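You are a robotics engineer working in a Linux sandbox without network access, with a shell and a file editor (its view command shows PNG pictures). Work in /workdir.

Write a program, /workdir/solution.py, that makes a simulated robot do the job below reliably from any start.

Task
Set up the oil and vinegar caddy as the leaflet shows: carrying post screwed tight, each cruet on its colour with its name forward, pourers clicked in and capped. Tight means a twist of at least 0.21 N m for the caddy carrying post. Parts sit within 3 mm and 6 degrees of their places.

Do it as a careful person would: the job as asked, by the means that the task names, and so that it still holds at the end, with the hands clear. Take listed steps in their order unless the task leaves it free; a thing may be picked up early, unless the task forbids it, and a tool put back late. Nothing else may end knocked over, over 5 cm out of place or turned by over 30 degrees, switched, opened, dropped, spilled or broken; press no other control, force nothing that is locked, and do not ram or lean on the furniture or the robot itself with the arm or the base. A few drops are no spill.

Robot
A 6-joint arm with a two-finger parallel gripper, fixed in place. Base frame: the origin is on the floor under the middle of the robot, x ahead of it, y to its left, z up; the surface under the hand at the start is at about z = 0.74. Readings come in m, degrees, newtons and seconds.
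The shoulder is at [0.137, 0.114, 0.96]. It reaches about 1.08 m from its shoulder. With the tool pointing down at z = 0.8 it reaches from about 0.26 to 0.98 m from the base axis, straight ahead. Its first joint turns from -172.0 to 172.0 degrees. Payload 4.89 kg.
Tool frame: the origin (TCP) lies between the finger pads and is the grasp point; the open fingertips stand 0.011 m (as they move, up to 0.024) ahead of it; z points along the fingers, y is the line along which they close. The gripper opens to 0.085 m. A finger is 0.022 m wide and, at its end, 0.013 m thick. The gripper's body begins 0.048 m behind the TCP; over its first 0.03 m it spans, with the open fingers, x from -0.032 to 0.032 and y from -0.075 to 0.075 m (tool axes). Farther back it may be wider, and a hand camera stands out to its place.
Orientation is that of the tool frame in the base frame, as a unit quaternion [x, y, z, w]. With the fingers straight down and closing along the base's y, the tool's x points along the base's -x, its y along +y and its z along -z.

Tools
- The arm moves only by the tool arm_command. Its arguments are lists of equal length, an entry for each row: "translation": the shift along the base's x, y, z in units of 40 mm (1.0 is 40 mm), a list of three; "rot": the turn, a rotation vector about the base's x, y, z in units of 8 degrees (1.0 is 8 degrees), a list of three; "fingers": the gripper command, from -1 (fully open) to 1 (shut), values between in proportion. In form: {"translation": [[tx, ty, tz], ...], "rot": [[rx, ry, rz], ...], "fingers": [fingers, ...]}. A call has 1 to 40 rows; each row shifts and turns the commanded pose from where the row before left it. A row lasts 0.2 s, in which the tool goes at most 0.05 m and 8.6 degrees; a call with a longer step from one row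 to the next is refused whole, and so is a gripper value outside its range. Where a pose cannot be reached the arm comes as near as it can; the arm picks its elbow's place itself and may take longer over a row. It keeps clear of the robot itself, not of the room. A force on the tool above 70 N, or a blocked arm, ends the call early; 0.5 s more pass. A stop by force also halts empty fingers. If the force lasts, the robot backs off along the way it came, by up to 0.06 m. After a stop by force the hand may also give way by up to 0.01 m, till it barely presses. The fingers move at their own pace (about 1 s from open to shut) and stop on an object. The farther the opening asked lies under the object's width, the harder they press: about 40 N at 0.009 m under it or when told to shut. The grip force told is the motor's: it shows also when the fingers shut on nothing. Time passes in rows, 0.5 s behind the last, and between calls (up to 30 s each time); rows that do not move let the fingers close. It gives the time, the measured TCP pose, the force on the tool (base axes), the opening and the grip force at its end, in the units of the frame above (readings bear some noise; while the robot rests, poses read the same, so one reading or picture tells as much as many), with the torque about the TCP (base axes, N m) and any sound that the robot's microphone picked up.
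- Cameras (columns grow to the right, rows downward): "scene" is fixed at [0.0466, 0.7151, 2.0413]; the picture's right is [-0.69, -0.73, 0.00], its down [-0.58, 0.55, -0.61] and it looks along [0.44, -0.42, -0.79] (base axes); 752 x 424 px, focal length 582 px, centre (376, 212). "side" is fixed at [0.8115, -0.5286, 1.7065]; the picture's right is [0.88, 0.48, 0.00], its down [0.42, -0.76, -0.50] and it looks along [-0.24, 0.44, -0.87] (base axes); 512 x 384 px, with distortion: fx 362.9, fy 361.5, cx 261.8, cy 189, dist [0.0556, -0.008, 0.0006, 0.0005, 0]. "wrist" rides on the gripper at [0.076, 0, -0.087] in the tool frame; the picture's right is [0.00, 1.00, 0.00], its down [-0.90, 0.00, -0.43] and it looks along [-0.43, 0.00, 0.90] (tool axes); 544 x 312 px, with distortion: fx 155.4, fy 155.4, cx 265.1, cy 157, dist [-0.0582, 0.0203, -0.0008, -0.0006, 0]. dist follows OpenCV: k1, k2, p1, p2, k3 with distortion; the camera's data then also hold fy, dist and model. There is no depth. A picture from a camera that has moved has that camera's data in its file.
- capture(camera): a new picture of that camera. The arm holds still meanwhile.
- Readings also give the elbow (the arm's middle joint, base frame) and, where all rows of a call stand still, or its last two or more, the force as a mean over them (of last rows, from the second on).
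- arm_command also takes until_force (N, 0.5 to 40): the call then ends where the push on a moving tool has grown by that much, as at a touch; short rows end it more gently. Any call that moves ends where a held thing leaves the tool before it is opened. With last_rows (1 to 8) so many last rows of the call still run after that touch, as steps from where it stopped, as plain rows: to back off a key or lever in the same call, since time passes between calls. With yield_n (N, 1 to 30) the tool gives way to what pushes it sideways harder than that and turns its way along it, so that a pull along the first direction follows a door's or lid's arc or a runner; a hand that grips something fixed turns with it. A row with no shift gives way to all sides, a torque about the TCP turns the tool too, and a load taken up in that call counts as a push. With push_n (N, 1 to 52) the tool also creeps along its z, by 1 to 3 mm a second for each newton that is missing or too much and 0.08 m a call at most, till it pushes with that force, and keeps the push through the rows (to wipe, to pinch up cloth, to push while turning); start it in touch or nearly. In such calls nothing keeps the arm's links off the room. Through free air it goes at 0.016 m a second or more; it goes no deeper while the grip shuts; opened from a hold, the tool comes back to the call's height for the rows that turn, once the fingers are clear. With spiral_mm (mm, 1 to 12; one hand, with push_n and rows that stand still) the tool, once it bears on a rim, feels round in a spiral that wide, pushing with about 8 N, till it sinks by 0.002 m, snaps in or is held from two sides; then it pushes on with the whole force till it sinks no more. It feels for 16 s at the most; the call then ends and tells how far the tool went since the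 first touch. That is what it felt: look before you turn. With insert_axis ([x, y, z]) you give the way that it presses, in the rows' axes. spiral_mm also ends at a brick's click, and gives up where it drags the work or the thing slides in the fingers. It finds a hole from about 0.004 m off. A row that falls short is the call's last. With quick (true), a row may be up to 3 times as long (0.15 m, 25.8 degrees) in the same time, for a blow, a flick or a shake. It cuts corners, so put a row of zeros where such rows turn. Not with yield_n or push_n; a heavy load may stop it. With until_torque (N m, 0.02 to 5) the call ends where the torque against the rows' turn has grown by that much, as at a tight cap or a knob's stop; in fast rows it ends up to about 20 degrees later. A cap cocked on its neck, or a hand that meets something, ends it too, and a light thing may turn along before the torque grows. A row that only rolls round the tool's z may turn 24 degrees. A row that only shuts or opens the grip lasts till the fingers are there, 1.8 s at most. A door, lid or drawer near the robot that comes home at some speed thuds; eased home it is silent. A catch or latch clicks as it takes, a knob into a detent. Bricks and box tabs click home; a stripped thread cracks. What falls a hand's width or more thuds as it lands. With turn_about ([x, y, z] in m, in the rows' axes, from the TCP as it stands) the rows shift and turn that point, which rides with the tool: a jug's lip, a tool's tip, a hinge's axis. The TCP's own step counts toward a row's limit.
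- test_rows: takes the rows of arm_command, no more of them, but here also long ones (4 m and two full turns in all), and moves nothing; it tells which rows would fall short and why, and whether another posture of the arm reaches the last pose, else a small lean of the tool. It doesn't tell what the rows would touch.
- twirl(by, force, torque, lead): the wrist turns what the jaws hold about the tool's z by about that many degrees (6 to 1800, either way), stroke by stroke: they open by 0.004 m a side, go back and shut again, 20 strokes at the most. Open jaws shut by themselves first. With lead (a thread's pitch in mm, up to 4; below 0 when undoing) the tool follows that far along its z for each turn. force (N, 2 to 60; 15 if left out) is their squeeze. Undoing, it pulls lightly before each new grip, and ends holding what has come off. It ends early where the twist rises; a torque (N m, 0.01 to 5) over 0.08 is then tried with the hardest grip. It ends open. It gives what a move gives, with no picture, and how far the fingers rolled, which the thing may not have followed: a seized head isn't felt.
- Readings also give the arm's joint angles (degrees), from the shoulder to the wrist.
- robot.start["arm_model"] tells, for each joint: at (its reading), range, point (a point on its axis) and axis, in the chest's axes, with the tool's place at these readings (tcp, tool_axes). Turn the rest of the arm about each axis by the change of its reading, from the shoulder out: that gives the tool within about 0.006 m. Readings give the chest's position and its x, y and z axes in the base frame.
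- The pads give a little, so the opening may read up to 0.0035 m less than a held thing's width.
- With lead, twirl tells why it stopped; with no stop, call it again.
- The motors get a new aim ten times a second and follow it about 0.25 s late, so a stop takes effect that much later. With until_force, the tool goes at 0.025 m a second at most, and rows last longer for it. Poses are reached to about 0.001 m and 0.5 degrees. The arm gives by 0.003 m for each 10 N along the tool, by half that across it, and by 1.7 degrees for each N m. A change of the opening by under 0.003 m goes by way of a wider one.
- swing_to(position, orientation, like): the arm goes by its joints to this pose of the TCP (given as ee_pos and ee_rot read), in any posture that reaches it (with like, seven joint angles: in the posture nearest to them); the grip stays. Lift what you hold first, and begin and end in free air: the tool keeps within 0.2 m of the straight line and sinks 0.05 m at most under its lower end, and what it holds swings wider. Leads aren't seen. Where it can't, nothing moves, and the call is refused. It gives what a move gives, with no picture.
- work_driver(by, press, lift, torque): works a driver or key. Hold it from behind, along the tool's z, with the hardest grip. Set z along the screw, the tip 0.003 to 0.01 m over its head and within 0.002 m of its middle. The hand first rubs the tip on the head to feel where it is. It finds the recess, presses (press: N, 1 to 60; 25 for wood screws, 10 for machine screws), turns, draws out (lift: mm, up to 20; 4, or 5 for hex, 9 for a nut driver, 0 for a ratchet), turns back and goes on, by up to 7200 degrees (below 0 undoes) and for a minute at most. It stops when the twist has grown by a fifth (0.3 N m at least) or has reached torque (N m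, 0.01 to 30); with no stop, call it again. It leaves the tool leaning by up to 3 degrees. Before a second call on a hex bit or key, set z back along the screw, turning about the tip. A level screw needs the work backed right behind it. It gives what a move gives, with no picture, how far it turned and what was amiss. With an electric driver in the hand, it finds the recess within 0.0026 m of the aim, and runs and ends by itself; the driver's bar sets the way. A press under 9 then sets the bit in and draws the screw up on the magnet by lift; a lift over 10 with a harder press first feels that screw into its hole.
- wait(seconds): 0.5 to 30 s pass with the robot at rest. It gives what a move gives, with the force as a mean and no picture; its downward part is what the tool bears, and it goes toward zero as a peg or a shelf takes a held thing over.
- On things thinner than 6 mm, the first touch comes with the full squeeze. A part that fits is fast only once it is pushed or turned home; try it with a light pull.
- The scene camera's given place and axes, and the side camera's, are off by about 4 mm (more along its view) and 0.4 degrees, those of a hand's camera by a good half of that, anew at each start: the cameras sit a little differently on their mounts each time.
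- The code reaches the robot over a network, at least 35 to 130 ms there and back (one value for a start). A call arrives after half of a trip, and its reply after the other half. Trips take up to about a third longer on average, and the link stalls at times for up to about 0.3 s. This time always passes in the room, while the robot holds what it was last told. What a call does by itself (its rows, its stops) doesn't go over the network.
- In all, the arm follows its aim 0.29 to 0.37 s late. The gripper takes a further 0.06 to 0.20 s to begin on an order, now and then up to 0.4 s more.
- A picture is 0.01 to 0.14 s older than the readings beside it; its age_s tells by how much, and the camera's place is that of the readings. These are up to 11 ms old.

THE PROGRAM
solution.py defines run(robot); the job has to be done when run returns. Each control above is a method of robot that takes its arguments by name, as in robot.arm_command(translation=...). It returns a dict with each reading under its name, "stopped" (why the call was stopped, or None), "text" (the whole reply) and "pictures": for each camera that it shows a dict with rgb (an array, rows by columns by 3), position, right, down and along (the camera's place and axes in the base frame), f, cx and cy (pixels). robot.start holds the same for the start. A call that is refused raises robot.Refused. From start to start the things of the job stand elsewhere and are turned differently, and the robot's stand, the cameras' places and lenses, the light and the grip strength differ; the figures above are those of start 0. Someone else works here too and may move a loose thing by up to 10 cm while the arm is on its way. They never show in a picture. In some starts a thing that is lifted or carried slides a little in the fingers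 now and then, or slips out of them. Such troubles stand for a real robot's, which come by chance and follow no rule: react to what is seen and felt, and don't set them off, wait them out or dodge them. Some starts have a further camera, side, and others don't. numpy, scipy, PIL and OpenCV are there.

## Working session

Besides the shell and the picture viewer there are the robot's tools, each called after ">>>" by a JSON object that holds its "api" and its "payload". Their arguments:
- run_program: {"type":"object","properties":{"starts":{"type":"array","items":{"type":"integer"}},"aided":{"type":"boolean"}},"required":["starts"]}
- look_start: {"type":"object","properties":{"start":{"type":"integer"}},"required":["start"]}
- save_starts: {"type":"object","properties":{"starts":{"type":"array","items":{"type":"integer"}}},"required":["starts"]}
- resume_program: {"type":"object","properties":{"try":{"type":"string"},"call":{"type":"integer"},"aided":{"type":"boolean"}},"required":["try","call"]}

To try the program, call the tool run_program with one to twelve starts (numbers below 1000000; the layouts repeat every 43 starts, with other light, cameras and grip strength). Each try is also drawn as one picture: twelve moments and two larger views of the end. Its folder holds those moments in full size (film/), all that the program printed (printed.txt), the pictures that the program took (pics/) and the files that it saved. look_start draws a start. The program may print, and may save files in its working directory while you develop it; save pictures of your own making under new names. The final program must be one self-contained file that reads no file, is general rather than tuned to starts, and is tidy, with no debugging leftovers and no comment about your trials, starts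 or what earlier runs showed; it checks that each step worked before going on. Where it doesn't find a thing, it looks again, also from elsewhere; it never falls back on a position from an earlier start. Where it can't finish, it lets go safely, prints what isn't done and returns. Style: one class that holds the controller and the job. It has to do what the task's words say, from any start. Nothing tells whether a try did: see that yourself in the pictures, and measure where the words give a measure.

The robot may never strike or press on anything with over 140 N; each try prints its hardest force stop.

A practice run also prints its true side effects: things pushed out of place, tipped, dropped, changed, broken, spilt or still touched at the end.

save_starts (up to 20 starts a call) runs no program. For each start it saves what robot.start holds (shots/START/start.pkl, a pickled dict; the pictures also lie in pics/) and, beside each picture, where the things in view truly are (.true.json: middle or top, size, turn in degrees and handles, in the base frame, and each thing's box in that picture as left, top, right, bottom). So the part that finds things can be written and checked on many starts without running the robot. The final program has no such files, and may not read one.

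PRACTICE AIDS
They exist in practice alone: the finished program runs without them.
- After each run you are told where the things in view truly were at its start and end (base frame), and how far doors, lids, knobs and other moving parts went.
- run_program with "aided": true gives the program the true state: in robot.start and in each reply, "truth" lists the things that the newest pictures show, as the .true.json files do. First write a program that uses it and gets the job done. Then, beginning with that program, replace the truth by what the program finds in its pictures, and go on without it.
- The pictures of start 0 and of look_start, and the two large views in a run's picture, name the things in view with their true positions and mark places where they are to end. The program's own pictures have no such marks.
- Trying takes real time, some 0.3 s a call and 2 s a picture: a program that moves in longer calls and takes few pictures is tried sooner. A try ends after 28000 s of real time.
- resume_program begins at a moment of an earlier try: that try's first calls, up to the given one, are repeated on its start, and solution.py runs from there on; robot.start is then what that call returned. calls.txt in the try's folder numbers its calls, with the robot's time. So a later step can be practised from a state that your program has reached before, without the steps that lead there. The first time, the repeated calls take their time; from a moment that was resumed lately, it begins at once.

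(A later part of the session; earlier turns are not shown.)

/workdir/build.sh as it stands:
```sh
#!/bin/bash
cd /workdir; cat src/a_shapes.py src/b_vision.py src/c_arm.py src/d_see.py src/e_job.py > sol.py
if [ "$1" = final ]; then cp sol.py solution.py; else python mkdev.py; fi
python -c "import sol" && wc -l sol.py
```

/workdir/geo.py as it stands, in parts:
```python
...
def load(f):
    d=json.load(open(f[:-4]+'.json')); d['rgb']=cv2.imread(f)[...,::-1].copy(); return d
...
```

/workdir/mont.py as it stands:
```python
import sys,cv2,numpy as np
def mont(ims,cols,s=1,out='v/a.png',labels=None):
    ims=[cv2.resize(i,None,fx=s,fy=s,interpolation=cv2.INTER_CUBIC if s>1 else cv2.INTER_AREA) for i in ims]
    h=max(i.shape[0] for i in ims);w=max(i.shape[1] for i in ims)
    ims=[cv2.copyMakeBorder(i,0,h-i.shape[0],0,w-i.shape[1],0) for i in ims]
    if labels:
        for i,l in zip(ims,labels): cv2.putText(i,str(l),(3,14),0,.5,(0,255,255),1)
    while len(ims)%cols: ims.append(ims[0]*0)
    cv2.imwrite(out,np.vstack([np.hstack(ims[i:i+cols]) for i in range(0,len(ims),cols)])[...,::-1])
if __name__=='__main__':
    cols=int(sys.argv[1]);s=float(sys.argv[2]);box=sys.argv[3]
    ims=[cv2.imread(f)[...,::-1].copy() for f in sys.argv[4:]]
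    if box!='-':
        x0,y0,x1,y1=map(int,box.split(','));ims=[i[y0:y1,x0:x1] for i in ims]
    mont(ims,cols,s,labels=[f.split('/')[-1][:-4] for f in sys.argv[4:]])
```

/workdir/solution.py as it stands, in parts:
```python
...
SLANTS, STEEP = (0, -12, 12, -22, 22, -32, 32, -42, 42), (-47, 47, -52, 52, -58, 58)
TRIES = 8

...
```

View /workdir/runs/037_start38/film.png

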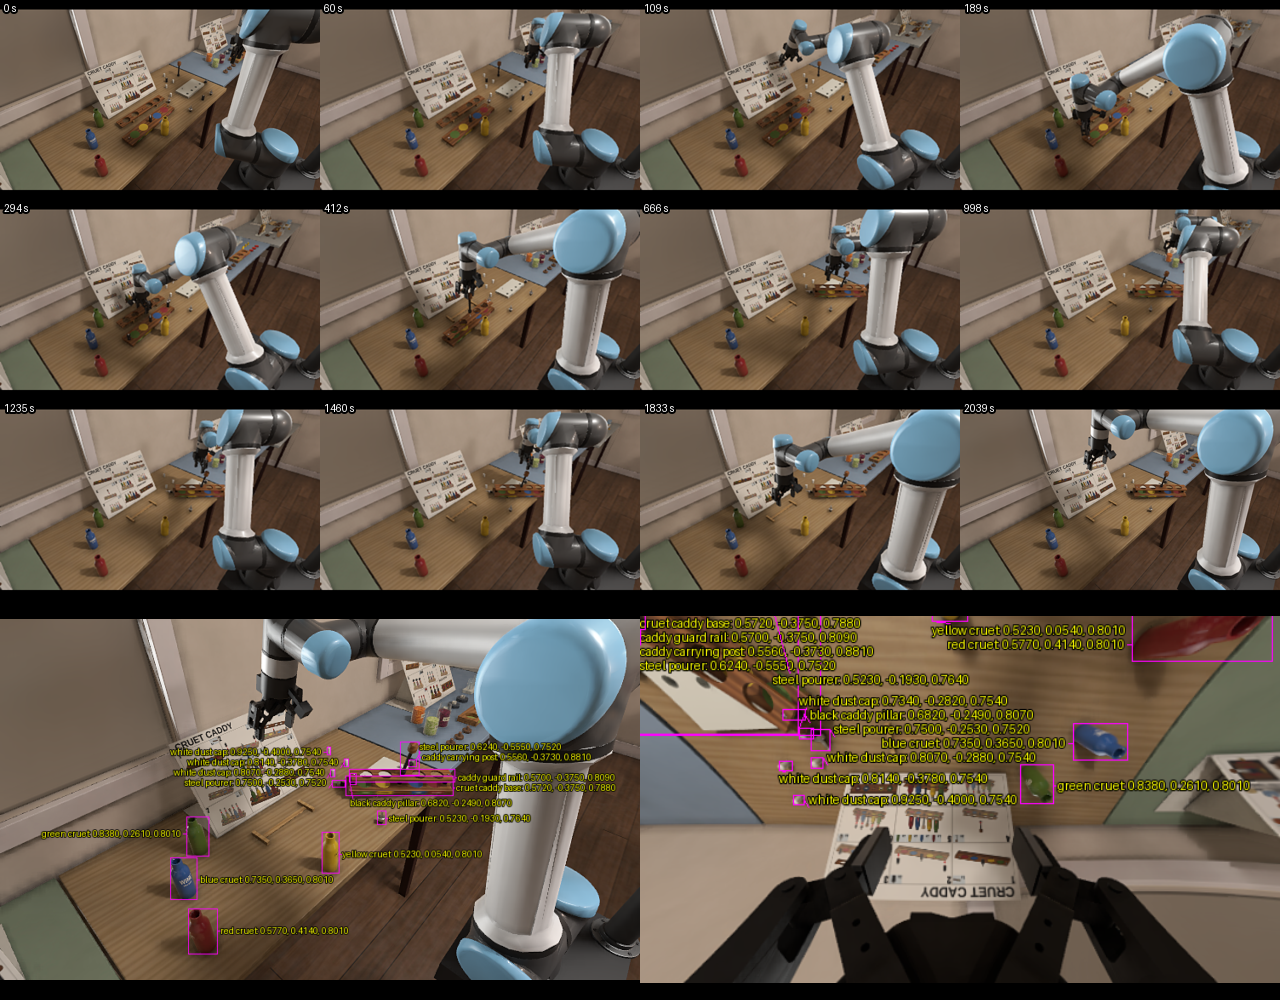

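```bash
cd /workdir && ls runs/037_start38/pics | grep wrist.png | sed -n '55,100p' | tr '\n' ' '; sed -n '251,285p' runs/037_start38/calls.txt | awk '{printf "%s %s %s; ", $1,$2,substr($4,1,3)}'; cat runs/037_start38/pics/$(ls runs/037_start38/pics | grep wrist.json | sed -n 60p)
```

```text
188_wrist.png 192_wrist.png 208_wrist.png 210_wrist.png 214_wrist.png 224_wrist.png 242_wrist.png 244_wrist.png 246_wrist.png 248_wrist.png 250_wrist.png 252_wrist.png 254_wrist.png 257_wrist.png 259_wrist.png 261_wrist.png 263_wrist.png 265_wrist.png 267_wrist.png 269_wrist.png 271_wrist.png 274_wrist.png 276_wrist.png 278_wrist.png 280_wrist.png 282_wrist.png 284_wrist.png 286_wrist.png 288_wrist.png 291_wrist.png 293_wrist.png 295_wrist.png 298_wrist.png 308_wrist.png 325_wrist.png 327_wrist.png 329_wrist.png 332_wrist.png 334_wrist.png 336_wrist.png 338_wrist.png 340_wrist.png 342_wrist.png 344_wrist.png 346_wrist.png 348_wrist.png 251 564.9 arm; 252 564.9 cap; 253 570.6 arm; 254 570.6 cap; 255 574.4 arm; 256 574.5 cap; 257 576.2 arm; 258 579.8 arm; 259 579.9 cap; 260 580.9 arm; 261 582.7 arm; 262 586.6 arm; 263 588.0 arm; 264 589.1 arm; 265 590.9 arm; 266 592.2 arm; 267 598.2 arm; 268 598.2 cap; 269 600.6 arm; 270 603.3 arm; 271 605.1 arm; 272 606.9 arm; 273 611.9 arm; 274 629.3 arm; 275 631.0 arm; 276 632.8 arm; 277 640.1 arm; 278 643.0 arm; 279 644.1 arm; 280 645.9 arm; 281 647.6 arm; 282 649.2 arm; 283 653.6 arm; 284 653.7 cap; 285 656.3 arm; {"position": [0.5553, 0.065, 1.0504], "right": [0.1097, 0.994, -0.0002], "down": [0.8942, -0.0986, 0.4366], "along": [0.4339, -0.048, -0.8997], "f": 155.4, "cx": 265.1, "cy": 157.0, "fy": 155.4, "dist": [-0.0582, 0.0203, -0.0008, -0.0006, 0], "model": "radial", "age_s": 0.026}
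```

```bash
cd /workdir && P=runs/037_start38/pics; python - <<'EOF'
import json,glob
for f in sorted(glob.glob('runs/037_start38/pics/*wrist.json'))[52:92]:
    d=json.load(open(f)); print(f[-14:-11],d['position'],end='; ')
EOF
```

```text
184 [0.6117, 0.0561, 1.0123]; 186 [0.8469, -0.4852, 0.9991]; 188 [0.7303, -0.552, 0.9611]; 192 [0.7507, -0.4845, 0.9833]; 208 [0.545, -0.3586, 0.9991]; 210 [0.5466, -0.2238, 0.961]; 214 [0.4967, -0.3015, 1.001]; 224 [0.5553, 0.065, 1.0504]; 242 [0.6307, 0.0575, 1.0601]; 244 [0.6995, 0.1739, 1.0063]; 246 [0.525, -0.558, 1.0103]; 248 [0.5257, -0.3912, 1.0101]; 250 [0.5252, -0.2237, 1.0095]; 252 [0.5254, -0.0583, 1.0597]; 254 [0.5239, 0.1079, 1.0604]; 257 [0.5238, 0.2764, 1.01]; 259 [0.524, 0.4417, 1.0105]; 261 [0.6649, 0.4418, 1.0101]; 263 [0.6649, 0.274, 1.0098]; 265 [0.6643, 0.1081, 1.0097]; 267 [0.6645, -0.0586, 1.01]; 269 [0.6636, -0.2238, 1.0097]; 271 [0.6643, -0.3909, 1.0095]; 274 [0.6649, -0.5581, 1.0108]; 276 [0.7553, -0.5391, 1.0106]; 278 [0.784, -0.3909, 1.0099]; 280 [0.7846, -0.2242, 1.0099]; 282 [0.7839, -0.0583, 1.0097]; 284 [0.7845, 0.109, 1.0103]; 286 [0.7837, 0.2762, 1.0099]; 288 [0.7833, 0.4429, 1.0097]; 291 [0.6115, 0.0571, 1.0123]; 293 [0.5453, -0.3572, 0.9999]; 295 [0.4781, -0.4746, 0.9602]; 298 [0.4698, -0.3574, 1.0011]; 308 [0.5554, 0.0665, 1.0512]; 325 [0.6309, 0.0584, 1.0592]; 327 [0.6987, 0.1754, 1.005]; 329 [0.5248, -0.4583, 1.0094]; 332 [0.5237, -0.2928, 1.0091]; 
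```

```bash
cd /workdir && P=runs/037_start38/pics; python mont.py 3 1 60,0,484,312 $P/184_wrist.png $P/214_wrist.png $P/224_wrist.png $P/242_wrist.png $P/291_wrist.png $P/308_wrist.png; ./build.sh; sed -i "s/^TRIES = 8/TRIES = 3/" solution.py
```

```text
1859 sol.py
```

View /workdir/v/a.png

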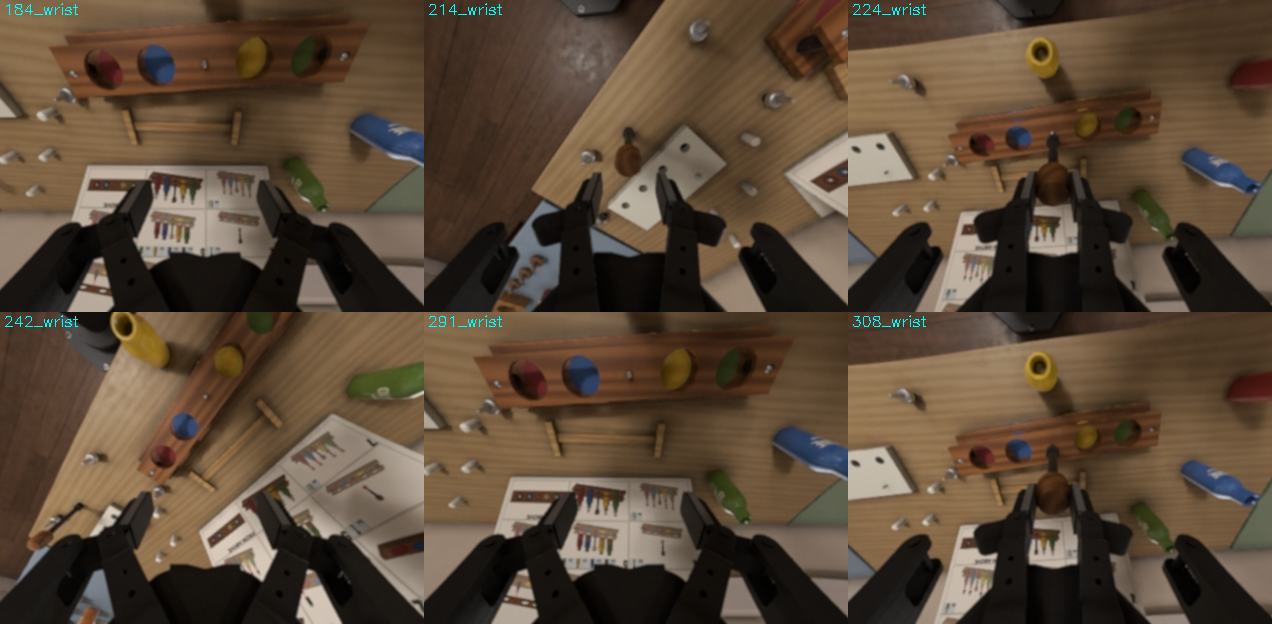

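```bash
cd /workdir && ls && cat build.sh && wc -l src/* && ls runs | tail -30
```

```text
__pycache__
build.sh
cal.py
cal6.pkl
crop.py
dev.py
ed.py
ex.py
geo.py
held.sh
ink.pk
ink2.pk
lg.sh
lib.py
log.txt
mkdev.py
mont.py
pics
rd.py
runs
shots
shots.pk
sol.py
solution.py
src
src_018
src_023
src_026
src_031
src_034
src_037
start0
t10.py
t11.py
t12.py
t13.py
t14.py
t15.py
t16.py
t17.py
t18.py
t19.py
t2.py
t20.py
t21.py
t22.py
t23.py
t24.py
t25.py
t26.py
t27.py
t28.py
t29.py
t3.py
t30.py
t31.py
t32.py
t33.py
t34.py
t35.py
t36.py
t37.py
t38.py
t39.py
t4.py
t40.py
t41.py
t42.py
t43.py
t44.py
t45.py
t46.py
t47.py
t48.py
t49.py
t5.py
t50.py
t51.py
t52.py
t53.py
t54.py
t55.py
t56.py
t57.py
t58.py
t59.py
t6.py
t60.py
t61.py
t62.py
t63.py
t64.py
t7.py
t8.py
t9.py
tr.py
v
#!/bin/bash
cd /workdir; cat src/a_shapes.py src/b_vision.py src/c_arm.py src/d_see.py src/e_job.py > sol.py
if [ "$1" = final ]; then cp sol.py solution.py; else python mkdev.py; fi
python -c "import sol" && wc -l sol.py
   382 src/a_shapes.py
   336 src/b_vision.py
   237 src/c_arm.py
   292 src/d_see.py
   612 src/e_job.py
  1859 total
034_start64
034_start68
034_start69
034_start70
034_start71
034_start72
034_start74
035_start44
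035_start46
035_start47
035_start48
035_start49
035_start59
035_start62
035_start65
035_start66
035_start73
036_start29
036_start31
037_start32
037_start33
037_start34
037_start35
037_start36
037_start37
037_start38
037_start39
037_start40
037_start41
037_start42
```

```bash
cd /workdir && cat src/e_job.py
```

```text
    # ---- Picking and placing ----

    def look_at_rail(self, rail):
        ends = world(rail, np.outer([-0.17, 0, 0.17], [1, 0, 0]))
        ahead = self.table.rot[:, 1]
        return [self.look(ends, rail.pos + 0.22 * UP + offset, heading(ahead))
                for offset in (0.06 * rail.rot[:, 0], -0.06 * rail.rot[:, 0] - 0.12 * ahead)]

    def inspect(self, part):
        """Looks at a loose part closely, and round about if it isn't there. Notes its pose; returns the pictures."""
        others = self.room(part)
        for _ in range(3):
            middle = middle_of(part)
            if part.kind == "rail":
                views = self.look_at_rail(part)
                self.fit_rail(part, views, others)
                if part.support > 0.4:
                    return views
                break
            views = self.look_round(part, 2 if is_standing(part) and part.kind != "pourer" else 3)
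            seed = middle if part.kind in SMALL or not is_standing(part) else part.pos + 0.02 * UP
            masks = self.masks_for(part.kind, views, others)
            kinds = sorted({kind for kind, _ in self.wanted() if {kind, part.kind} <= set(SMALL)} | {part.kind})
            offers = [self.explain(views, masks, others, seed, [kind], part.colour) for kind in kinds]
            offers = list(filter(None, offers))
            if not any(offer.support > 0.6 for offer in offers):
                offers += self.find_parts(views, middle, 0.13, others, [(part.kind, part.colour)])
            if not offers:
                break
            vars(part).update(vars(max(offers, key=lambda offer: offer.merit + 0.2 * (offer.kind == part.kind))))
            if np.linalg.norm(middle_of(part) - middle) < 0.02:
                return views
        raise RuntimeError(f"the {part.kind} isn't where it was")

    def round_holds(self, part, tilts, awkward):
        """Ways to hold a round part with these tilts of the tool, as (position, frame, width, cost).

        Awkward ones are off the pads' middle or shallow; on a lying part they are at another place, from end
        to end, or lean sideways."""
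        *heights, usual_width, bite = np.array(GRIPS[part.kind]) * MM
        lying, axis = not is_standing(part), part.rot[:, 2]
        holds, asides, leans = [(heights[lying], usual_width, 0)], [0], [0]
        yaws = heading(axis) + np.array([0, 180]) if lying else np.arange(0, 360, 4) if tilts is STEEP else YAWS
        if awkward and lying:
            holds += [(height * MM, width * MM, 0) for height, width in OTHER_GRIPS.get(part.kind, [])]
            if part.kind in SMALL:
                span = np.ptp(skin_of(part.kind) @ (unit(flat(axis)) @ part.rot))
                holds.append((length_of(part.kind) / 2, span, 90))
            asides, leans = (0, -0.006, 0.006, -0.011, 0.011), (0, -10, 10)
        elif awkward:
            holds += [(heights[0] + bite, usual_width, 0)] * (part.kind != "pourer")
            asides = (0, -0.007, 0.007)
        for (height, width, swing), aside, lean, yaw, tilt in product(holds, asides, leans, yaws, tilts):
            point, rot = world(part, UP * height), turn(turn(UP, swing) @ axis, lean) @ pointing(yaw + swing, tilt)
            depth = 0.012 if lying else bite + 0.006 * abs(np.sin(np.radians(tilt)))
            depth = min(depth, point[2] - self.floor - 0.0025 - (width / 2 + 0.017) * abs(np.sin(np.radians(lean))))
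            if depth >= 0.002:
                off_place = abs(aside) + min(abs(height - holds[0][0]), 0.012)
                yield (point + aside * unit(flat(rot[:, 0])) - rot @ pad_point(width, tilt, depth), rot, width,
                       abs(tilt) / 30 + abs(lean) / 10 + off_place / 0.008 + swing / 45)

    @staticmethod
    def rail_holds(rail, awkward):
        """Ways to hold the rail across its width; awkward ones are far off its middle, or on a web between holes."""
        holds = [(at, FLAT["rail"][1], 0) for at in (0, -25, 25) + (-55, 55, -90, 90) * awkward]
        holds += [(side * WEB[0], WEB[1], 90) for side in (-1, 1) * awkward]
        for (at, width, swing), tips, yaw in product(holds, RAIL_BITES, (0, 180)):
            rot = rail.rot @ pointing(yaw + swing, 0)
            pos = world(rail, np.array([at, 0, tips]) * MM) - fingertip_reach(width * MM) * rot[:, 2]
            yield pos, rot, width * MM, abs(at) / 8 + tips / 2

    def grasps(self, part, tilts, left_out=(), awkward=False):
        """The grasps that the arm reaches and that leave a gap round the hand, the best first."""
        holds = self.rail_holds(part, awkward) if part.kind == "rail" else self.round_holds(part, tilts, awkward)
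        scene, found = obstacles(self.room(part, *left_out)), []
        for pos, rot, width, cost in holds:
            if not self.can_reach(np.array([pos, pos + 0.03 * UP]), rot).all():
                continue
            for spare in (0.016, 0.009, 0.006)[:2 + awkward]:
                gap = min(self.clearance(scene, pos, rot, opening, 0.012) for opening in (width + spare, width))
                if gap > 0.001 and lowest_point(rot, width + spare) + pos[2] > self.floor + 0.0015:
                    found.append(SimpleNamespace(
                        pos=pos, rot=rot, width=width, opening=width + spare, gap=gap,
                        cost=cost + self.effort(pos, rot) + (0.016 - spare) / 0.008 - gap / 0.003))
                    if gap > 0.006:
                        break
                elif gap < -0.008:
                    break
        return sorted(found, key=lambda grasp: grasp.cost)

    def plumb_grasps(self, part, *left_out):
        """The grasps of a standing part from straight above."""
        return self.grasps(part, [0], left_out) if is_standing(part) else []

    def any_grasps(self, part):
        return (self.grasps(part, SLANTS) or self.grasps(part, STEEP)
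                or self.grasps(part, SLANTS[:5] if is_standing(part) else SLANTS, awkward=True))

    def upright_grasps(self, part, *left_out):
        """The grasps in which the hand can hold a part upright; of a lying one, those that point toward its foot."""
        if is_standing(part):
            return self.any_grasps(part)
        return [grasp for grasp in self.grasps(part, (-52, -45, -38, 38, 45, 52), left_out)
                if grasp.rot[:, 2] @ part.rot[:, 2] < -0.3]

    def effort(self, pos, rot):
        """A small cost for rolling the wrist far from where it is, or toward the end of its range."""
        roll, now = self.posture(pos, rot)[1], self.posture(self.pos, self.rot)[1]
        return abs(roll - now) / 400 + abs(roll) / 400

    def placings(self, part, load, goal, turns, *left_out):
        """Tool poses that bring a part, held as load, to the goal, turned about the vertical by these angles."""
        scene, found = obstacles(self.room(part, *left_out)), []
        opening = load.width + RELEASE
        for angle in turns:
            rot = turn(UP, angle) @ goal.rot @ load.rot.T
            pos = goal.pos - rot @ load.pos
            if self.can_reach(pos, rot) and self.can_reach(pos + 0.06 * UP, rot):
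                gap = self.clearance(scene, pos, rot, opening, 0.012)
                if gap > 0.0015 and lowest_point(rot, opening) + pos[2] > self.floor - MM:
                    cost = self.effort(pos, rot) - gap / 0.004
                    found.append(SimpleNamespace(pos=pos, rot=rot, angle=angle, cost=cost))
        return sorted(found, key=lambda placing: placing.cost)

    def pick(self, part, grasp, views):
        """Grips a part after a last look at it from close by."""
        self.set_fingers(grasp.opening)
        rise = world(part, skin_of(part.kind))[:, 2].max() + 0.045 - grasp.pos[2]
        self.travel(grasp.pos + max(rise, 0.04) * UP, grasp.rot)
        last, before, others = self.snap(), middle_of(part), self.room(part)
        if align([copy_of(part)], [last], others, np.full(6, 1e-4), 3)[0] < 0.15:
            raise RuntimeError(f"the {part.kind} isn't where it was")
        if part.kind != "rail":
            self.refine(part, views + [last], others)
        pos = grasp.pos + middle_of(part) - before
        self.glide(pos + 0.04 * UP, grasp.rot, 0.012)
        self.glide(pos + 0.03 * UP, grasp.rot, 0.0025)
        if self.glide(pos, grasp.rot, 0.002, until_force=6) and self.seen_pos[2] > pos[2] + 0.002:
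            raise RuntimeError(f"the hand met something on its way to the {part.kind}")
        self.set_fingers(0.0)
        self.stay(2)
        width = self.reply["gripper_width"]
        if not -0.006 < width - grasp.width < 0.003:
            raise RuntimeError(f"the fingers didn't get the {part.kind}")
        load = as_load(part, SimpleNamespace(pos=self.seen_pos, rot=self.seen_rot, width=width))
        askew = load.rot[:, 0 if part.kind == "rail" else 2]
        if abs(askew[1]) < 0.5:
            load.pos[1] = 0
            load.rot = Rotation.from_rotvec(np.cross(askew, unit(askew * [1, 0, 1]))).as_matrix() @ load.rot
        self.held, self.in_hand = part, load

    def lift(self, height):
        self.glide(self.pos + 0.012 * UP, step=0.003)
        self.glide(self.pos + (height - 0.012) * UP, step=0.01)

    def let_go(self):
        """Opens the fingers and draws the hand up and off. Returns the part, now where it was put."""
        part, put = self.held, self.carried()
        part.pos, part.rot = put.pos, put.rot
        opening, self.held, self.in_hand = self.in_hand.width + RELEASE, None, None
        self.set_fingers(opening)
        self.lift(0.045)
        self.opening = OPEN
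        return part

    def put_down(self, goal, turns):
        """Sets the held part down at a goal, turned by one of these angles."""
        placings = self.placings(self.held, self.in_hand, goal, turns)
        if not placings:
            raise RuntimeError(f"there is no room to put the {goal.kind} down")
        pos, rot = placings[0].pos, placings[0].rot
        self.travel(pos + 0.035 * UP, rot)
        self.glide(pos + 0.023 * UP, rot, 0.002)
        if not self.glide(pos - 0.016 * UP, rot, 0.001, until_force=2):
            raise RuntimeError(f"the {goal.kind} didn't reach the table")
        part = self.let_go()
        part.pos[2] = goal.pos[2]
        if is_standing(goal):
            part.rot = turn(UP, heading(part.rot[:, 0]))

    def free_spots(self, part):
        """Places on the table with room round them, the best first."""
        grid = world(self.table, plan_grid(np.zeros(3), 0.56, 0.035).reshape(-1, 3))
        radius = np.linalg.norm(grid[:, :2], axis=1)
        grid = grid[covers(self.table, grid, 0.07) & (radius > 0.45) & (radius < 0.88)]
        grid = grid[np.linalg.norm(flat(grid - middle_of(part)), axis=1) > 0.05]
        scene = obstacles(self.room(part))
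        gaps = np.array([distance(scene, point + np.outer([0.005, 0.02], UP), 0.1) for point in grid])
        order = np.argsort(np.linalg.norm(grid - part.pos, axis=1) / 8 - gaps)
        return grid[order][gaps[order] > 0.035]

    def moves_aside(self, part):
        """Grasps and goals that stand a part on a free spot, or else lay it there so that it can be stood up."""
        spots = self.free_spots(part)[:16]
        for spot, grasp in product(spots, self.upright_grasps(part)[:6]):
            yield grasp, thing(part.kind, spot, np.eye(3)), YAWS
        grasps = [] if is_standing(part) else self.any_grasps(part)[:8]
        tilt = np.degrees(np.arccos(part.rot[2, 2])) if grasps and part.kind in SMALL else 89
        for spot, angle in product(spots if grasps else [], (180, 135, 225, 90, 270)):
            feet, rots = resting_poses(part.kind, np.array([[*spot[:2], 0, heading(spot) + angle, tilt]]), self.floor)
            goal = thing(part.kind, feet[0], rots[0])
            gap = distance(obstacles(self.room(part)), world(goal, skin_of(part.kind)), 0.02)
            if gap > 0.015 and self.upright_grasps(goal, part):
                goal.rot = goal.rot @ turn(UP, heading(goal.rot[2]) - heading(part.rot[2]))
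                yield from ((grasp, goal, [0]) for grasp in grasps)

    def way_aside(self, part):
        """The first of a round part's moves aside that the hand has room for, or None."""
        moves = self.moves_aside(part) if part.kind in ROUND else []
        return next(((grasp, goal, turns) for grasp, goal, turns in moves
                     if self.placings(part, as_load(part, grasp), goal, turns[::2])), None)

    def stand_aside(self, part, views):
        """Moves a part to a free spot. Returns whether there was a way."""
        way = self.way_aside(part)
        if way:
            self.pick(part, way[0], views)
            self.lift(0.045)
            self.put_down(*way[1:])
        return bool(way)

    def make_room(self, part, possible):
        """Moves away one of the fewest loose parts that have to go for some move of a part to become possible.

        Failing that, it rolls the part itself. Returns whether there was a way."""
        loose = self.loose
        blockers = [item for item in without(loose, part) if item.kind in ROUND]
        blockers.sort(key=lambda item: (item.kind != "pourer", -np.linalg.norm(middle_of(item) - middle_of(part))))
        for item in list(blockers):
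            self.loose = without(loose, *without(blockers, item))
            if possible():
                blockers = without(blockers, item)
        self.loose = without(loose, *blockers)
        helps, self.loose = possible(), loose
        moved = helps and any(self.stand_aside(item, self.inspect(item)) for item in blockers[::-1])
        return moved or self.roll_clear(part)

    def way_to_roll(self, part):
        """The direction in which a lying part gains the most room over it by a short roll or slide, or None."""
        scene, points = obstacles(self.room(part)), world(part, skin_of(part.kind)) + 2 * MM * UP
        grip, offers = world(part, UP * GRIPS[part.kind][1] * MM), []
        for angle in range(0, 360, 45):
            way = turn(UP, angle) @ unit(flat(part.rot[:, 2]))
            for travel in np.arange(0.01, 0.1, 0.01):
                if not covers(self.table, grip + travel * way, 0.03) or distance(scene, points + travel * way, MM) < 0:
                    break
                room = min(distance(scene, (grip + travel * way + height * UP)[None], 0.045 + 0.35 * height)
                           - 0.35 * height for height in (0, 0.04, 0.08, 0.12))
                offers.append((room - 0.15 * travel + 0.003 * (angle % 180 == 90), way))
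        return max(offers, key=lambda offer: offer[0], default=[None])[-1]

    def rolls(self, part):
        """Strokes (start, end, tool frame) of the shut fingertips over a lying part that roll it toward more room."""
        way, scene = None if is_standing(part) else self.way_to_roll(part), obstacles(self.room(part))
        if way is not None:
            low, high, radius = np.array(max(ROUND[part.kind], key=lambda section: min(section[2:4]))[:3]) * MM
            axle = world(part, UP * (low + high) / 2)
< truncated lines 259-322 >
...parts = [item for item in self.loose if item.kind == kind and (kind != "cruet" or item.colour == colour)]
            if not parts:
                raise RuntimeError(f"no {kind} is to be seen")
            part = min(parts, key=lambda item: min((grasp.cost for grasp in self.plumb_grasps(item)), default=99))
            views = self.inspect(part)
            if part.kind != kind:
                continue
            if kind == "cruet" and is_standing(part):
                near = [view for view in self.survey_views if np.linalg.norm(view.eye - part.pos) < 0.4]
                self.find_name(part, views + near, self.room(part))
            grasp = self.grasp_for(part, goal)
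            if grasp:
                self.pick(part, grasp, views)
                return self.lift(0.035)
            if self.plumb_grasps(part):
                moved = self.make_room(part, lambda: self.grasp_for(part, goal))
            else:
                moved = (self.stand_aside(part, views)
                         or self.make_room(part, lambda: self.grasp_for(part, goal) or self.way_aside(part)))
            if not moved:
                break
        raise RuntimeError(f"there is no room for the hand at the {kind}")

    def find_name(self, cruet, views, others):
        """Looks at a cruet from the sides till it has seen which way the name faces. Returns whether it has."""
        for angles in ((-25, 0, 25), (35, 60), (-35, -60)):
            if read_name(cruet, views, others):
                return True
            views = views + [self.look_at_name(cruet, angles)]
        return read_name(cruet, views, others)

    def look_at_name(self, cruet, angles):
        front = world(cruet, np.array([[0, -24, 40], [0, -24, 80]]) * MM)
        return self.look(front, [world(cruet, turn(UP, angle) @ [0, -0.16, 0.19]) for angle in angles])

    def look_at_seat(self, kind, at):
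        """Notes where the caddy stands now, from over the seat that comes next."""
        ahead = self.table.rot[:, 1]
        middle = world(self.base, np.array([[0.6 * at - 70, 0, 22], [0.6 * at + 70, 0, 22]]) * MM)
        eye = middle.mean(0) + max(170 + SEATS[kind], 250) * MM * UP - (0.11 if kind == "rail" else 0.02) * ahead
        if not self.fit_caddy([self.look(middle, eye, heading(ahead) + 90 * (kind == "rail"))], True):
            raise RuntimeError("the caddy isn't where it was")

    def set_in(self, kind, colour, at):
        """Brings the held part to its seat, with a last look from over it, and presses it home."""
        part, goal = self.held, self.seat_of(kind, colour, at, True)
        placings = self.placings(part, self.in_hand, goal, [0, 180] if kind == "rail" else YAWS)
        if kind in ("cruet", "rail"):
            placings.sort(key=lambda placing: abs(wrap(placing.angle)))
        if not placings:
            raise RuntimeError(f"there is no room to set the {kind} in")
        pos, rot = placings[0].pos, placings[0].rot
        depth, push = FITS[kind]
        self.begun.add((kind, at))
        self.travel(pos + (depth + 27) * MM * UP, rot)
        caddy, others = [copy_of(item) for item in self.caddy()], without(self.loose, part) + [self.carried()]
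        support, _ = align(caddy, [self.snap()], others, [0.002, 0.002, 0, 0, 0, 0.01])
        if 0 < support < 0.2:
            raise RuntimeError("the caddy isn't where it was")
        self.glide(pos + (depth + 15) * MM * UP, rot, 0.002)
        touched = self.glide(pos + (depth + 6) * MM * UP, rot, 0.001, until_force=4)
        if not (touched or self.glide(pos - 0.009 * UP, rot, 0.001, until_force=4)):
            raise RuntimeError(f"the {kind} met nothing at its seat")
        for rows, search in ((3 + depth // 3, {}), (3, {"spiral_mm": 4}), (3, {"spiral_mm": 4})):
            if self.seen_pos[2] > pos[2] + 0.0035 and not self.clicked:
                self.stay(rows, push_n=push, insert_axis=[0, 0, -1], **search)
        if kind in ("pillar", "rail", "pourer") and not self.clicked:
            self.stay(4, push_n=push, insert_axis=[0, 0, -1])
        if self.seen_pos[2] > pos[2] + 0.004 and not self.clicked:
            raise RuntimeError(f"the {kind} doesn't go in")
        if kind == "cruet":
            self.reseat(goal.pos, 0)
        part.at, part.colour, part.fast = at, colour, kind not in PROUD
        self.loose, self.mounted = without(self.loose, part), self.mounted + [part]
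        try:
            if kind == "post":
                self.screw_tight(part)
            else:
                self.let_go()
        finally:
            part.pos, part.rot = self.seat_of(kind, colour, at).pos, turn(UP, heading(part.rot[:, 0]))

    def reseat(self, seat, angle):
        """Lifts the held cruet a little in its hole, turns it, and lowers it onto the very middle of its disc."""
        self.glide(self.pos + 0.003 * UP, step=0.001)
        if angle:
            self.glide(self.pos, turn(UP, angle) @ self.rot)
        for _ in range(3):
            error = flat(seat - self.carried().pos)
            if np.linalg.norm(error) > 0.0004:
                self.glide(self.pos + error, step=0.001)
        self.glide(self.pos - 0.008 * UP, step=0.001, until_force=3)

    def check_seat(self, part):
        """Looks whether a part of the caddy sits at its seat; if not, it no longer counts to the caddy."""
        views = self.look_at_rail(part) if part.kind == "rail" else self.look_round(part, 2)
        found, seen = self.fit_caddy(views, False), copy_of(part)
        turns = [0, 0.01, 0.01] if part.kind == "rail" else [0, 0, 0]
        seen.support, _ = align([seen], views, self.room(part), [0.002, 0.002, 0.002] + turns)
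        seen.likeness = 0.45 if part.kind == "rail" else likeness(views, [view.free for view in views], part.kind,
                                                                  part.colour, seen.pos[None], seen.rot[None])[0]
        offset = np.linalg.norm(seen.pos - part.pos)
        if not found or seen.support + seen.likeness < 0.85 or offset > (0.0055 if part.fast else 0.009):
            self.mounted = without(self.mounted, part)
            raise RuntimeError(f"the {part.kind} doesn't sit in its place")
        if part.kind == "rail":
            part.pos[:2] = seen.pos[:2]
        elif part.colour:
            self.locate(self.fitted("cruet", part.at), views)
        return views

    def locate(self, cruet, views):
        """Notes where in its hole a cruet stands, with what is on it."""
        self.refine(cruet, views, self.room(cruet))
        for item in self.on_top(cruet):
            item.pos[:2] = cruet.pos[:2]

    def screw_tight(self, post):
        """Runs the post in the fingers down its thread, till it takes the twist without turning on."""
        self.held = self.in_hand = None
        for _ in range(4):
            self.note(self.robot.twirl(by=1800, force=15, torque=TWIST, lead=1.0))
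            self.pos, self.rot, opening = self.seen_pos, self.seen_rot, self.reply["gripper_width"]
            if "twist" in (self.reply["stopped"] or ""):
                self.set_fingers(0.0)
                self.stay(2)
                post.fast = self.send([self.pos] * 30, turn(np.outer(np.arange(1, 31), UP), -0.7) @ self.rot,
                                      until_torque=TWIST)
            self.set_fingers(opening)
            if post.fast:
                break
        self.lift(0.045)
        self.opening = OPEN

    def press_home(self, pourer):
        """Presses on a pourer's collar with the fingertips, one to each side of the spout."""
        self.opening = 0.014
        pos = world(pourer, UP * (ROUND["pourer"][2][1] * MM + fingertip_reach(self.opening)))
        scene, rots = obstacles(self.room(pourer)), pointing(YAWS, 0)
        rot = min(rots[self.can_reach(pos, rots)], default=pointing(0, 0),
                  key=lambda rot: self.effort(pos, rot) - self.clearance(scene, pos, rot, self.opening, 0.012) / 0.004)
        self.travel(pos + 0.045 * UP, rot)
        self.glide(pos + 0.033 * UP, rot, 0.002)
        if self.glide(pos - 0.005 * UP, rot, 0.001, until_force=4):
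            self.stay(4, push_n=20)
        self.lift(0.045)
        self.opening = OPEN

    def holds_on(self):
        """Whether a light pull at the held pourer takes up the weight of its cruet."""
        start = self.pos
        self.glide(start + 0.007 * UP, step=0.001)
        self.note(self.robot.wait(seconds=4))
        pull = -self.reply["force"][2]
        self.glide(start - 0.004 * UP, step=0.001, until_force=6)
        return pull > 0.7

    def make_fast(self, part, views):
        """Screws or presses home a post or pourer that sits loose at its seat."""
        if part.kind == "pourer":
            if not self.clicked:
                self.press_home(part)
            part.fast = self.clicked
        grasps = [] if part.fast else self.plumb_grasps(part)
        if grasps:
            seat = part.pos.copy()
            self.pick(part, grasps[0], views)
            if part.kind == "post":
                self.screw_tight(part)
            else:
                part.fast = self.holds_on() or self.clicked
                self.let_go()
            part.pos, part.rot = seat, np.eye(3)
        if not part.fast:
            raise RuntimeError(f"the {part.kind} doesn't get fast")

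    def turn_in_place(self, cruet, angle, views):
        """Centres a cruet on its disc and turns it by an angle, or by as much of it as there is room for."""
        on_top, seat = self.on_top(cruet), self.seat_of("cruet", cruet.colour, cruet.at).pos
        grasps = self.plumb_grasps(cruet, *on_top)[:20]
        for share in (1, 0.7, 0.45, 0.25):
            goal = thing("cruet", seat, turn(UP, share * angle) @ cruet.rot)
            moves = [(grasp, placing) for grasp in grasps
                     for placing in self.placings(cruet, as_load(cruet, grasp), goal, [0], *on_top)
                     if abs(self.posture(placing.pos, placing.rot)[1] - self.posture(grasp.pos, grasp.rot)[1]) < 181]
            if moves:
                self.pick(cruet, min(moves, key=lambda move: move[0].cost + move[1].cost)[0], views)
                self.reseat(seat, share * angle)
                self.let_go()
                cruet.pos, cruet.rot = seat, turn(UP, heading(cruet.rot[:, 0]))
                return
        raise RuntimeError("there is no room to turn the cruet")

    def true_up(self, cruet, views, degrees, millimetres):
        """Reads the name of a cruet in the caddy, and sets it right till it is centred and faces the front."""
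        for leniency in (1, 1.1, 1.2, 1.3, 1.4):
            fronts = [self.look_at_name(cruet, [angle]) for angle in (-25, 25)]
            found = self.fit_caddy(views + fronts, False)
            self.locate(cruet, views + fronts)
            if not found or cruet.support < 0.3:
                raise RuntimeError("the cruet isn't where it was")
            seen, others = copy_of(cruet), self.room(cruet)
            self.refine(seen, fronts, others)
            sure = self.find_name(seen, fronts, others)
            cruet.rot, error = seen.rot, wrap(heading(self.base.rot[:, 0]) - heading(seen.rot[:, 0]))
            offset = np.linalg.norm(flat(cruet.pos - self.seat_of("cruet", cruet.colour, cruet.at).pos))
            if abs(error) > leniency * degrees or offset > leniency * millimetres * MM:
                self.turn_in_place(cruet, error, views + fronts)
                views = self.look_round(cruet, 1)
            elif sure:
                return
        raise RuntimeError("the cruet doesn't come to stand right")

    def mount(self, kind, colour, at):
        """Does one step of the leaflet, or what is left of it. Returns pictures of the part in its seat."""
        if not self.fitted(kind, at):
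            self.clear_caddy()
            self.look_at_seat(kind, at)
            self.fetch(kind, colour, at)
            self.clicked = False
            self.set_in(kind, colour, at)
        part = self.fitted(kind, at)
        views = self.check_seat(part)
        if not part.fast:
            self.make_fast(part, views)
        if kind == "cruet":
            self.true_up(part, views, 2.5, 1.7)
        return views

    def free_hand(self):
        """Puts back what the hand still holds and draws it up."""
        part = self.held
        if not part or self.reply["gripper_width"] < self.in_hand.width - 0.005:
            self.held = self.in_hand = None
            self.set_fingers(min(self.reply["gripper_width"] + RELEASE, OPEN))
            self.lift(0.05)
            self.opening = OPEN
        elif any(part is item for item in self.mounted):
            self.glide(self.pos - 0.012 * UP, step=0.001, until_force=3)
            self.let_go()
        else:
            self.lift(0.06)
            self.put_down(copy_of(part), YAWS if part.kind in ROUND and is_standing(part) else [0])

    def recover(self, attempt, kind, colour, at):
        """Frees the hand and looks over the table again; a part that was on its way may be in its seat after all."""
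        self.free_hand()
        if (kind, at) in self.begun and not self.fitted(kind, at):
            part = self.seat_of(kind, colour, at)
            part.at, part.fast = at, kind not in PROUD
            self.mounted.append(part)
            with suppress(RuntimeError):
                self.check_seat(part)
        self.survey(0.05 * (attempt % 3 - 1))

    def persist(self, action, step):
        """Tries an action for a step of the leaflet till it works, with a fresh look round after each trouble."""
        for attempt in range(TRIES):
            try:
                if not self.eye_error.any():
                    self.get_bearings()
                if attempt or not self.survey_views:
                    self.recover(attempt + 1, *step)
                return action(*step)
            except self.troubles as trouble:
                print(f"{describe(step)}: {trouble}.")
        raise RuntimeError(f"{describe(step)} didn't work in {TRIES} tries")

    def last_look(self, kind, colour, at):
        """Makes sure that a cruet is still capped and still shows its name."""
        views = self.mount(kind, colour, at)
        self.true_up(self.fitted("cruet", at), views, 3.3, 1.8)

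    def work(self):
        tasks = [(self.mount, step) for step in STEPS] + [(self.last_look, step) for step in STEPS[-4:]]
        try:
            while tasks:
                self.persist(*tasks[0])
                tasks.pop(0)
            print("The caddy is set up.")
        except RuntimeError as trouble:
            print(f"Stopped, as {trouble}. Not done or not checked: "
                  + ", ".join(dict.fromkeys(describe(step) for _, step in tasks)) + ".")
            with suppress(*self.troubles):
                self.free_hand()
        with suppress(*self.troubles):
            self.glide(np.r_[self.pos[:2], max(self.pos[2], self.floor + 0.36)])


def run(robot):
    Caddy(robot).work()
```

```bash
cd /workdir && sed -n 255,325p src/e_job.py
```

```text
        way, scene = None if is_standing(part) else self.way_to_roll(part), obstacles(self.room(part))
        if way is not None:
            low, high, radius = np.array(max(ROUND[part.kind], key=lambda section: min(section[2:4]))[:3]) * MM
            axle = world(part, UP * (low + high) / 2)
            swings = sorted(range(-180, 180, 30), key=lambda angle: abs(wrap(2 * angle)))
            for tilt, swing, lead in product(SLANTS, swings, (-0.007, -0.003, 0.001, 0.005)):
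                rot = pointing(heading(way) + swing, tilt)
                ends = axle - (radius + fingertip_reach(0)) * rot[:, 2] + np.outer([lead, 0.02 - lead], way)
                if all(self.can_reach(pos, rot) and self.clearance(scene, pos, rot, 0, 0.01) > 0.002 for pos in ends):
                    yield *ends, rot

    def roll_clear(self, part):
        """Rolls a lying part a little way off whatever keeps the hand from it. Returns whether there was a way."""
        start, end, rot = next(self.rolls(part), [None] * 3)
        if rot is None:
            return False
        self.set_fingers(0.0)
        self.travel(start + 0.05 * UP, rot)
        self.glide(start + 0.02 * UP, rot, 0.003)
        if self.glide(start - 0.004 * UP, rot, 0.001, until_force=2):
            self.glide(self.pos + end - start, rot, 0.002, push_n=3, insert_axis=[0, 0, -1])
            part.pos = part.pos + (end - start) / 2
        self.lift(0.045)
        self.opening = OPEN
        return True

    def clear_caddy(self):
        """Takes off whatever has come to lie on the base or the rail, as far as the hand gets at it."""
        for part in [item for item in self.loose if item.kind in ROUND]:
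            points = world(part, skin_of(part.kind))
            if any(item.kind in ("base", "rail") and covers(item, points, 0.002).any() for item in self.room()):
                for _ in range(TRIES):
                    moved = self.stand_aside(part, self.inspect(part))
                    if moved or not self.make_room(part, lambda: self.way_aside(part)):
                        break

    # ---- The job ----

    def seat_of(self, kind, colour, at, proud=False):
        """Where a part belongs, or where it is set in; pourers and caps go by where their cruet stands."""
        seat = thing(kind, world(self.base, np.array([at, 0, SEATS[kind] + proud * PROUD.get(kind, 0)]) * MM),
                     self.base.rot, colour)
        if kind in ("pourer", "cap"):
            seat.pos[:2] = self.fitted("cruet", at).pos[:2]
        return seat

    def fitted(self, kind, at):
        return next((item for item in self.mounted if item.kind == kind and item.at == at), None)

    def on_top(self, cruet):
        return list(filter(None, [self.fitted("pourer", cruet.at), self.fitted("cap", cruet.at)]))

    def grasp_for(self, part, goal):
        """The best grasp in which the hand can bring a part to its seat, or None."""
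        grasps = self.plumb_grasps(part)
        if part.kind in ("rail", "pourer", "cap") and not grasps:
            grasps = self.upright_grasps(part)
        for turns in {"cruet": [[0], YAWS], "rail": [[0, 180]]}.get(part.kind, [YAWS]):
            for grasp in grasps if len(turns) < 3 else grasps[:4]:
                if self.placings(part, as_load(part, grasp), goal, turns):
                    return grasp
        return None

    def fetch(self, kind, colour, at):
        """Picks up a part of this kind so that it can be set in from above."""
        goal = self.seat_of(kind, colour, at, True)
        for _ in range(12):
            parts = [item for item in self.loose if item.kind == kind and (kind != "cruet" or item.colour == colour)]
            if not parts:
                raise RuntimeError(f"no {kind} is to be seen")
            part = min(parts, key=lambda item: min((grasp.cost for grasp in self.plumb_grasps(item)), default=99))
```

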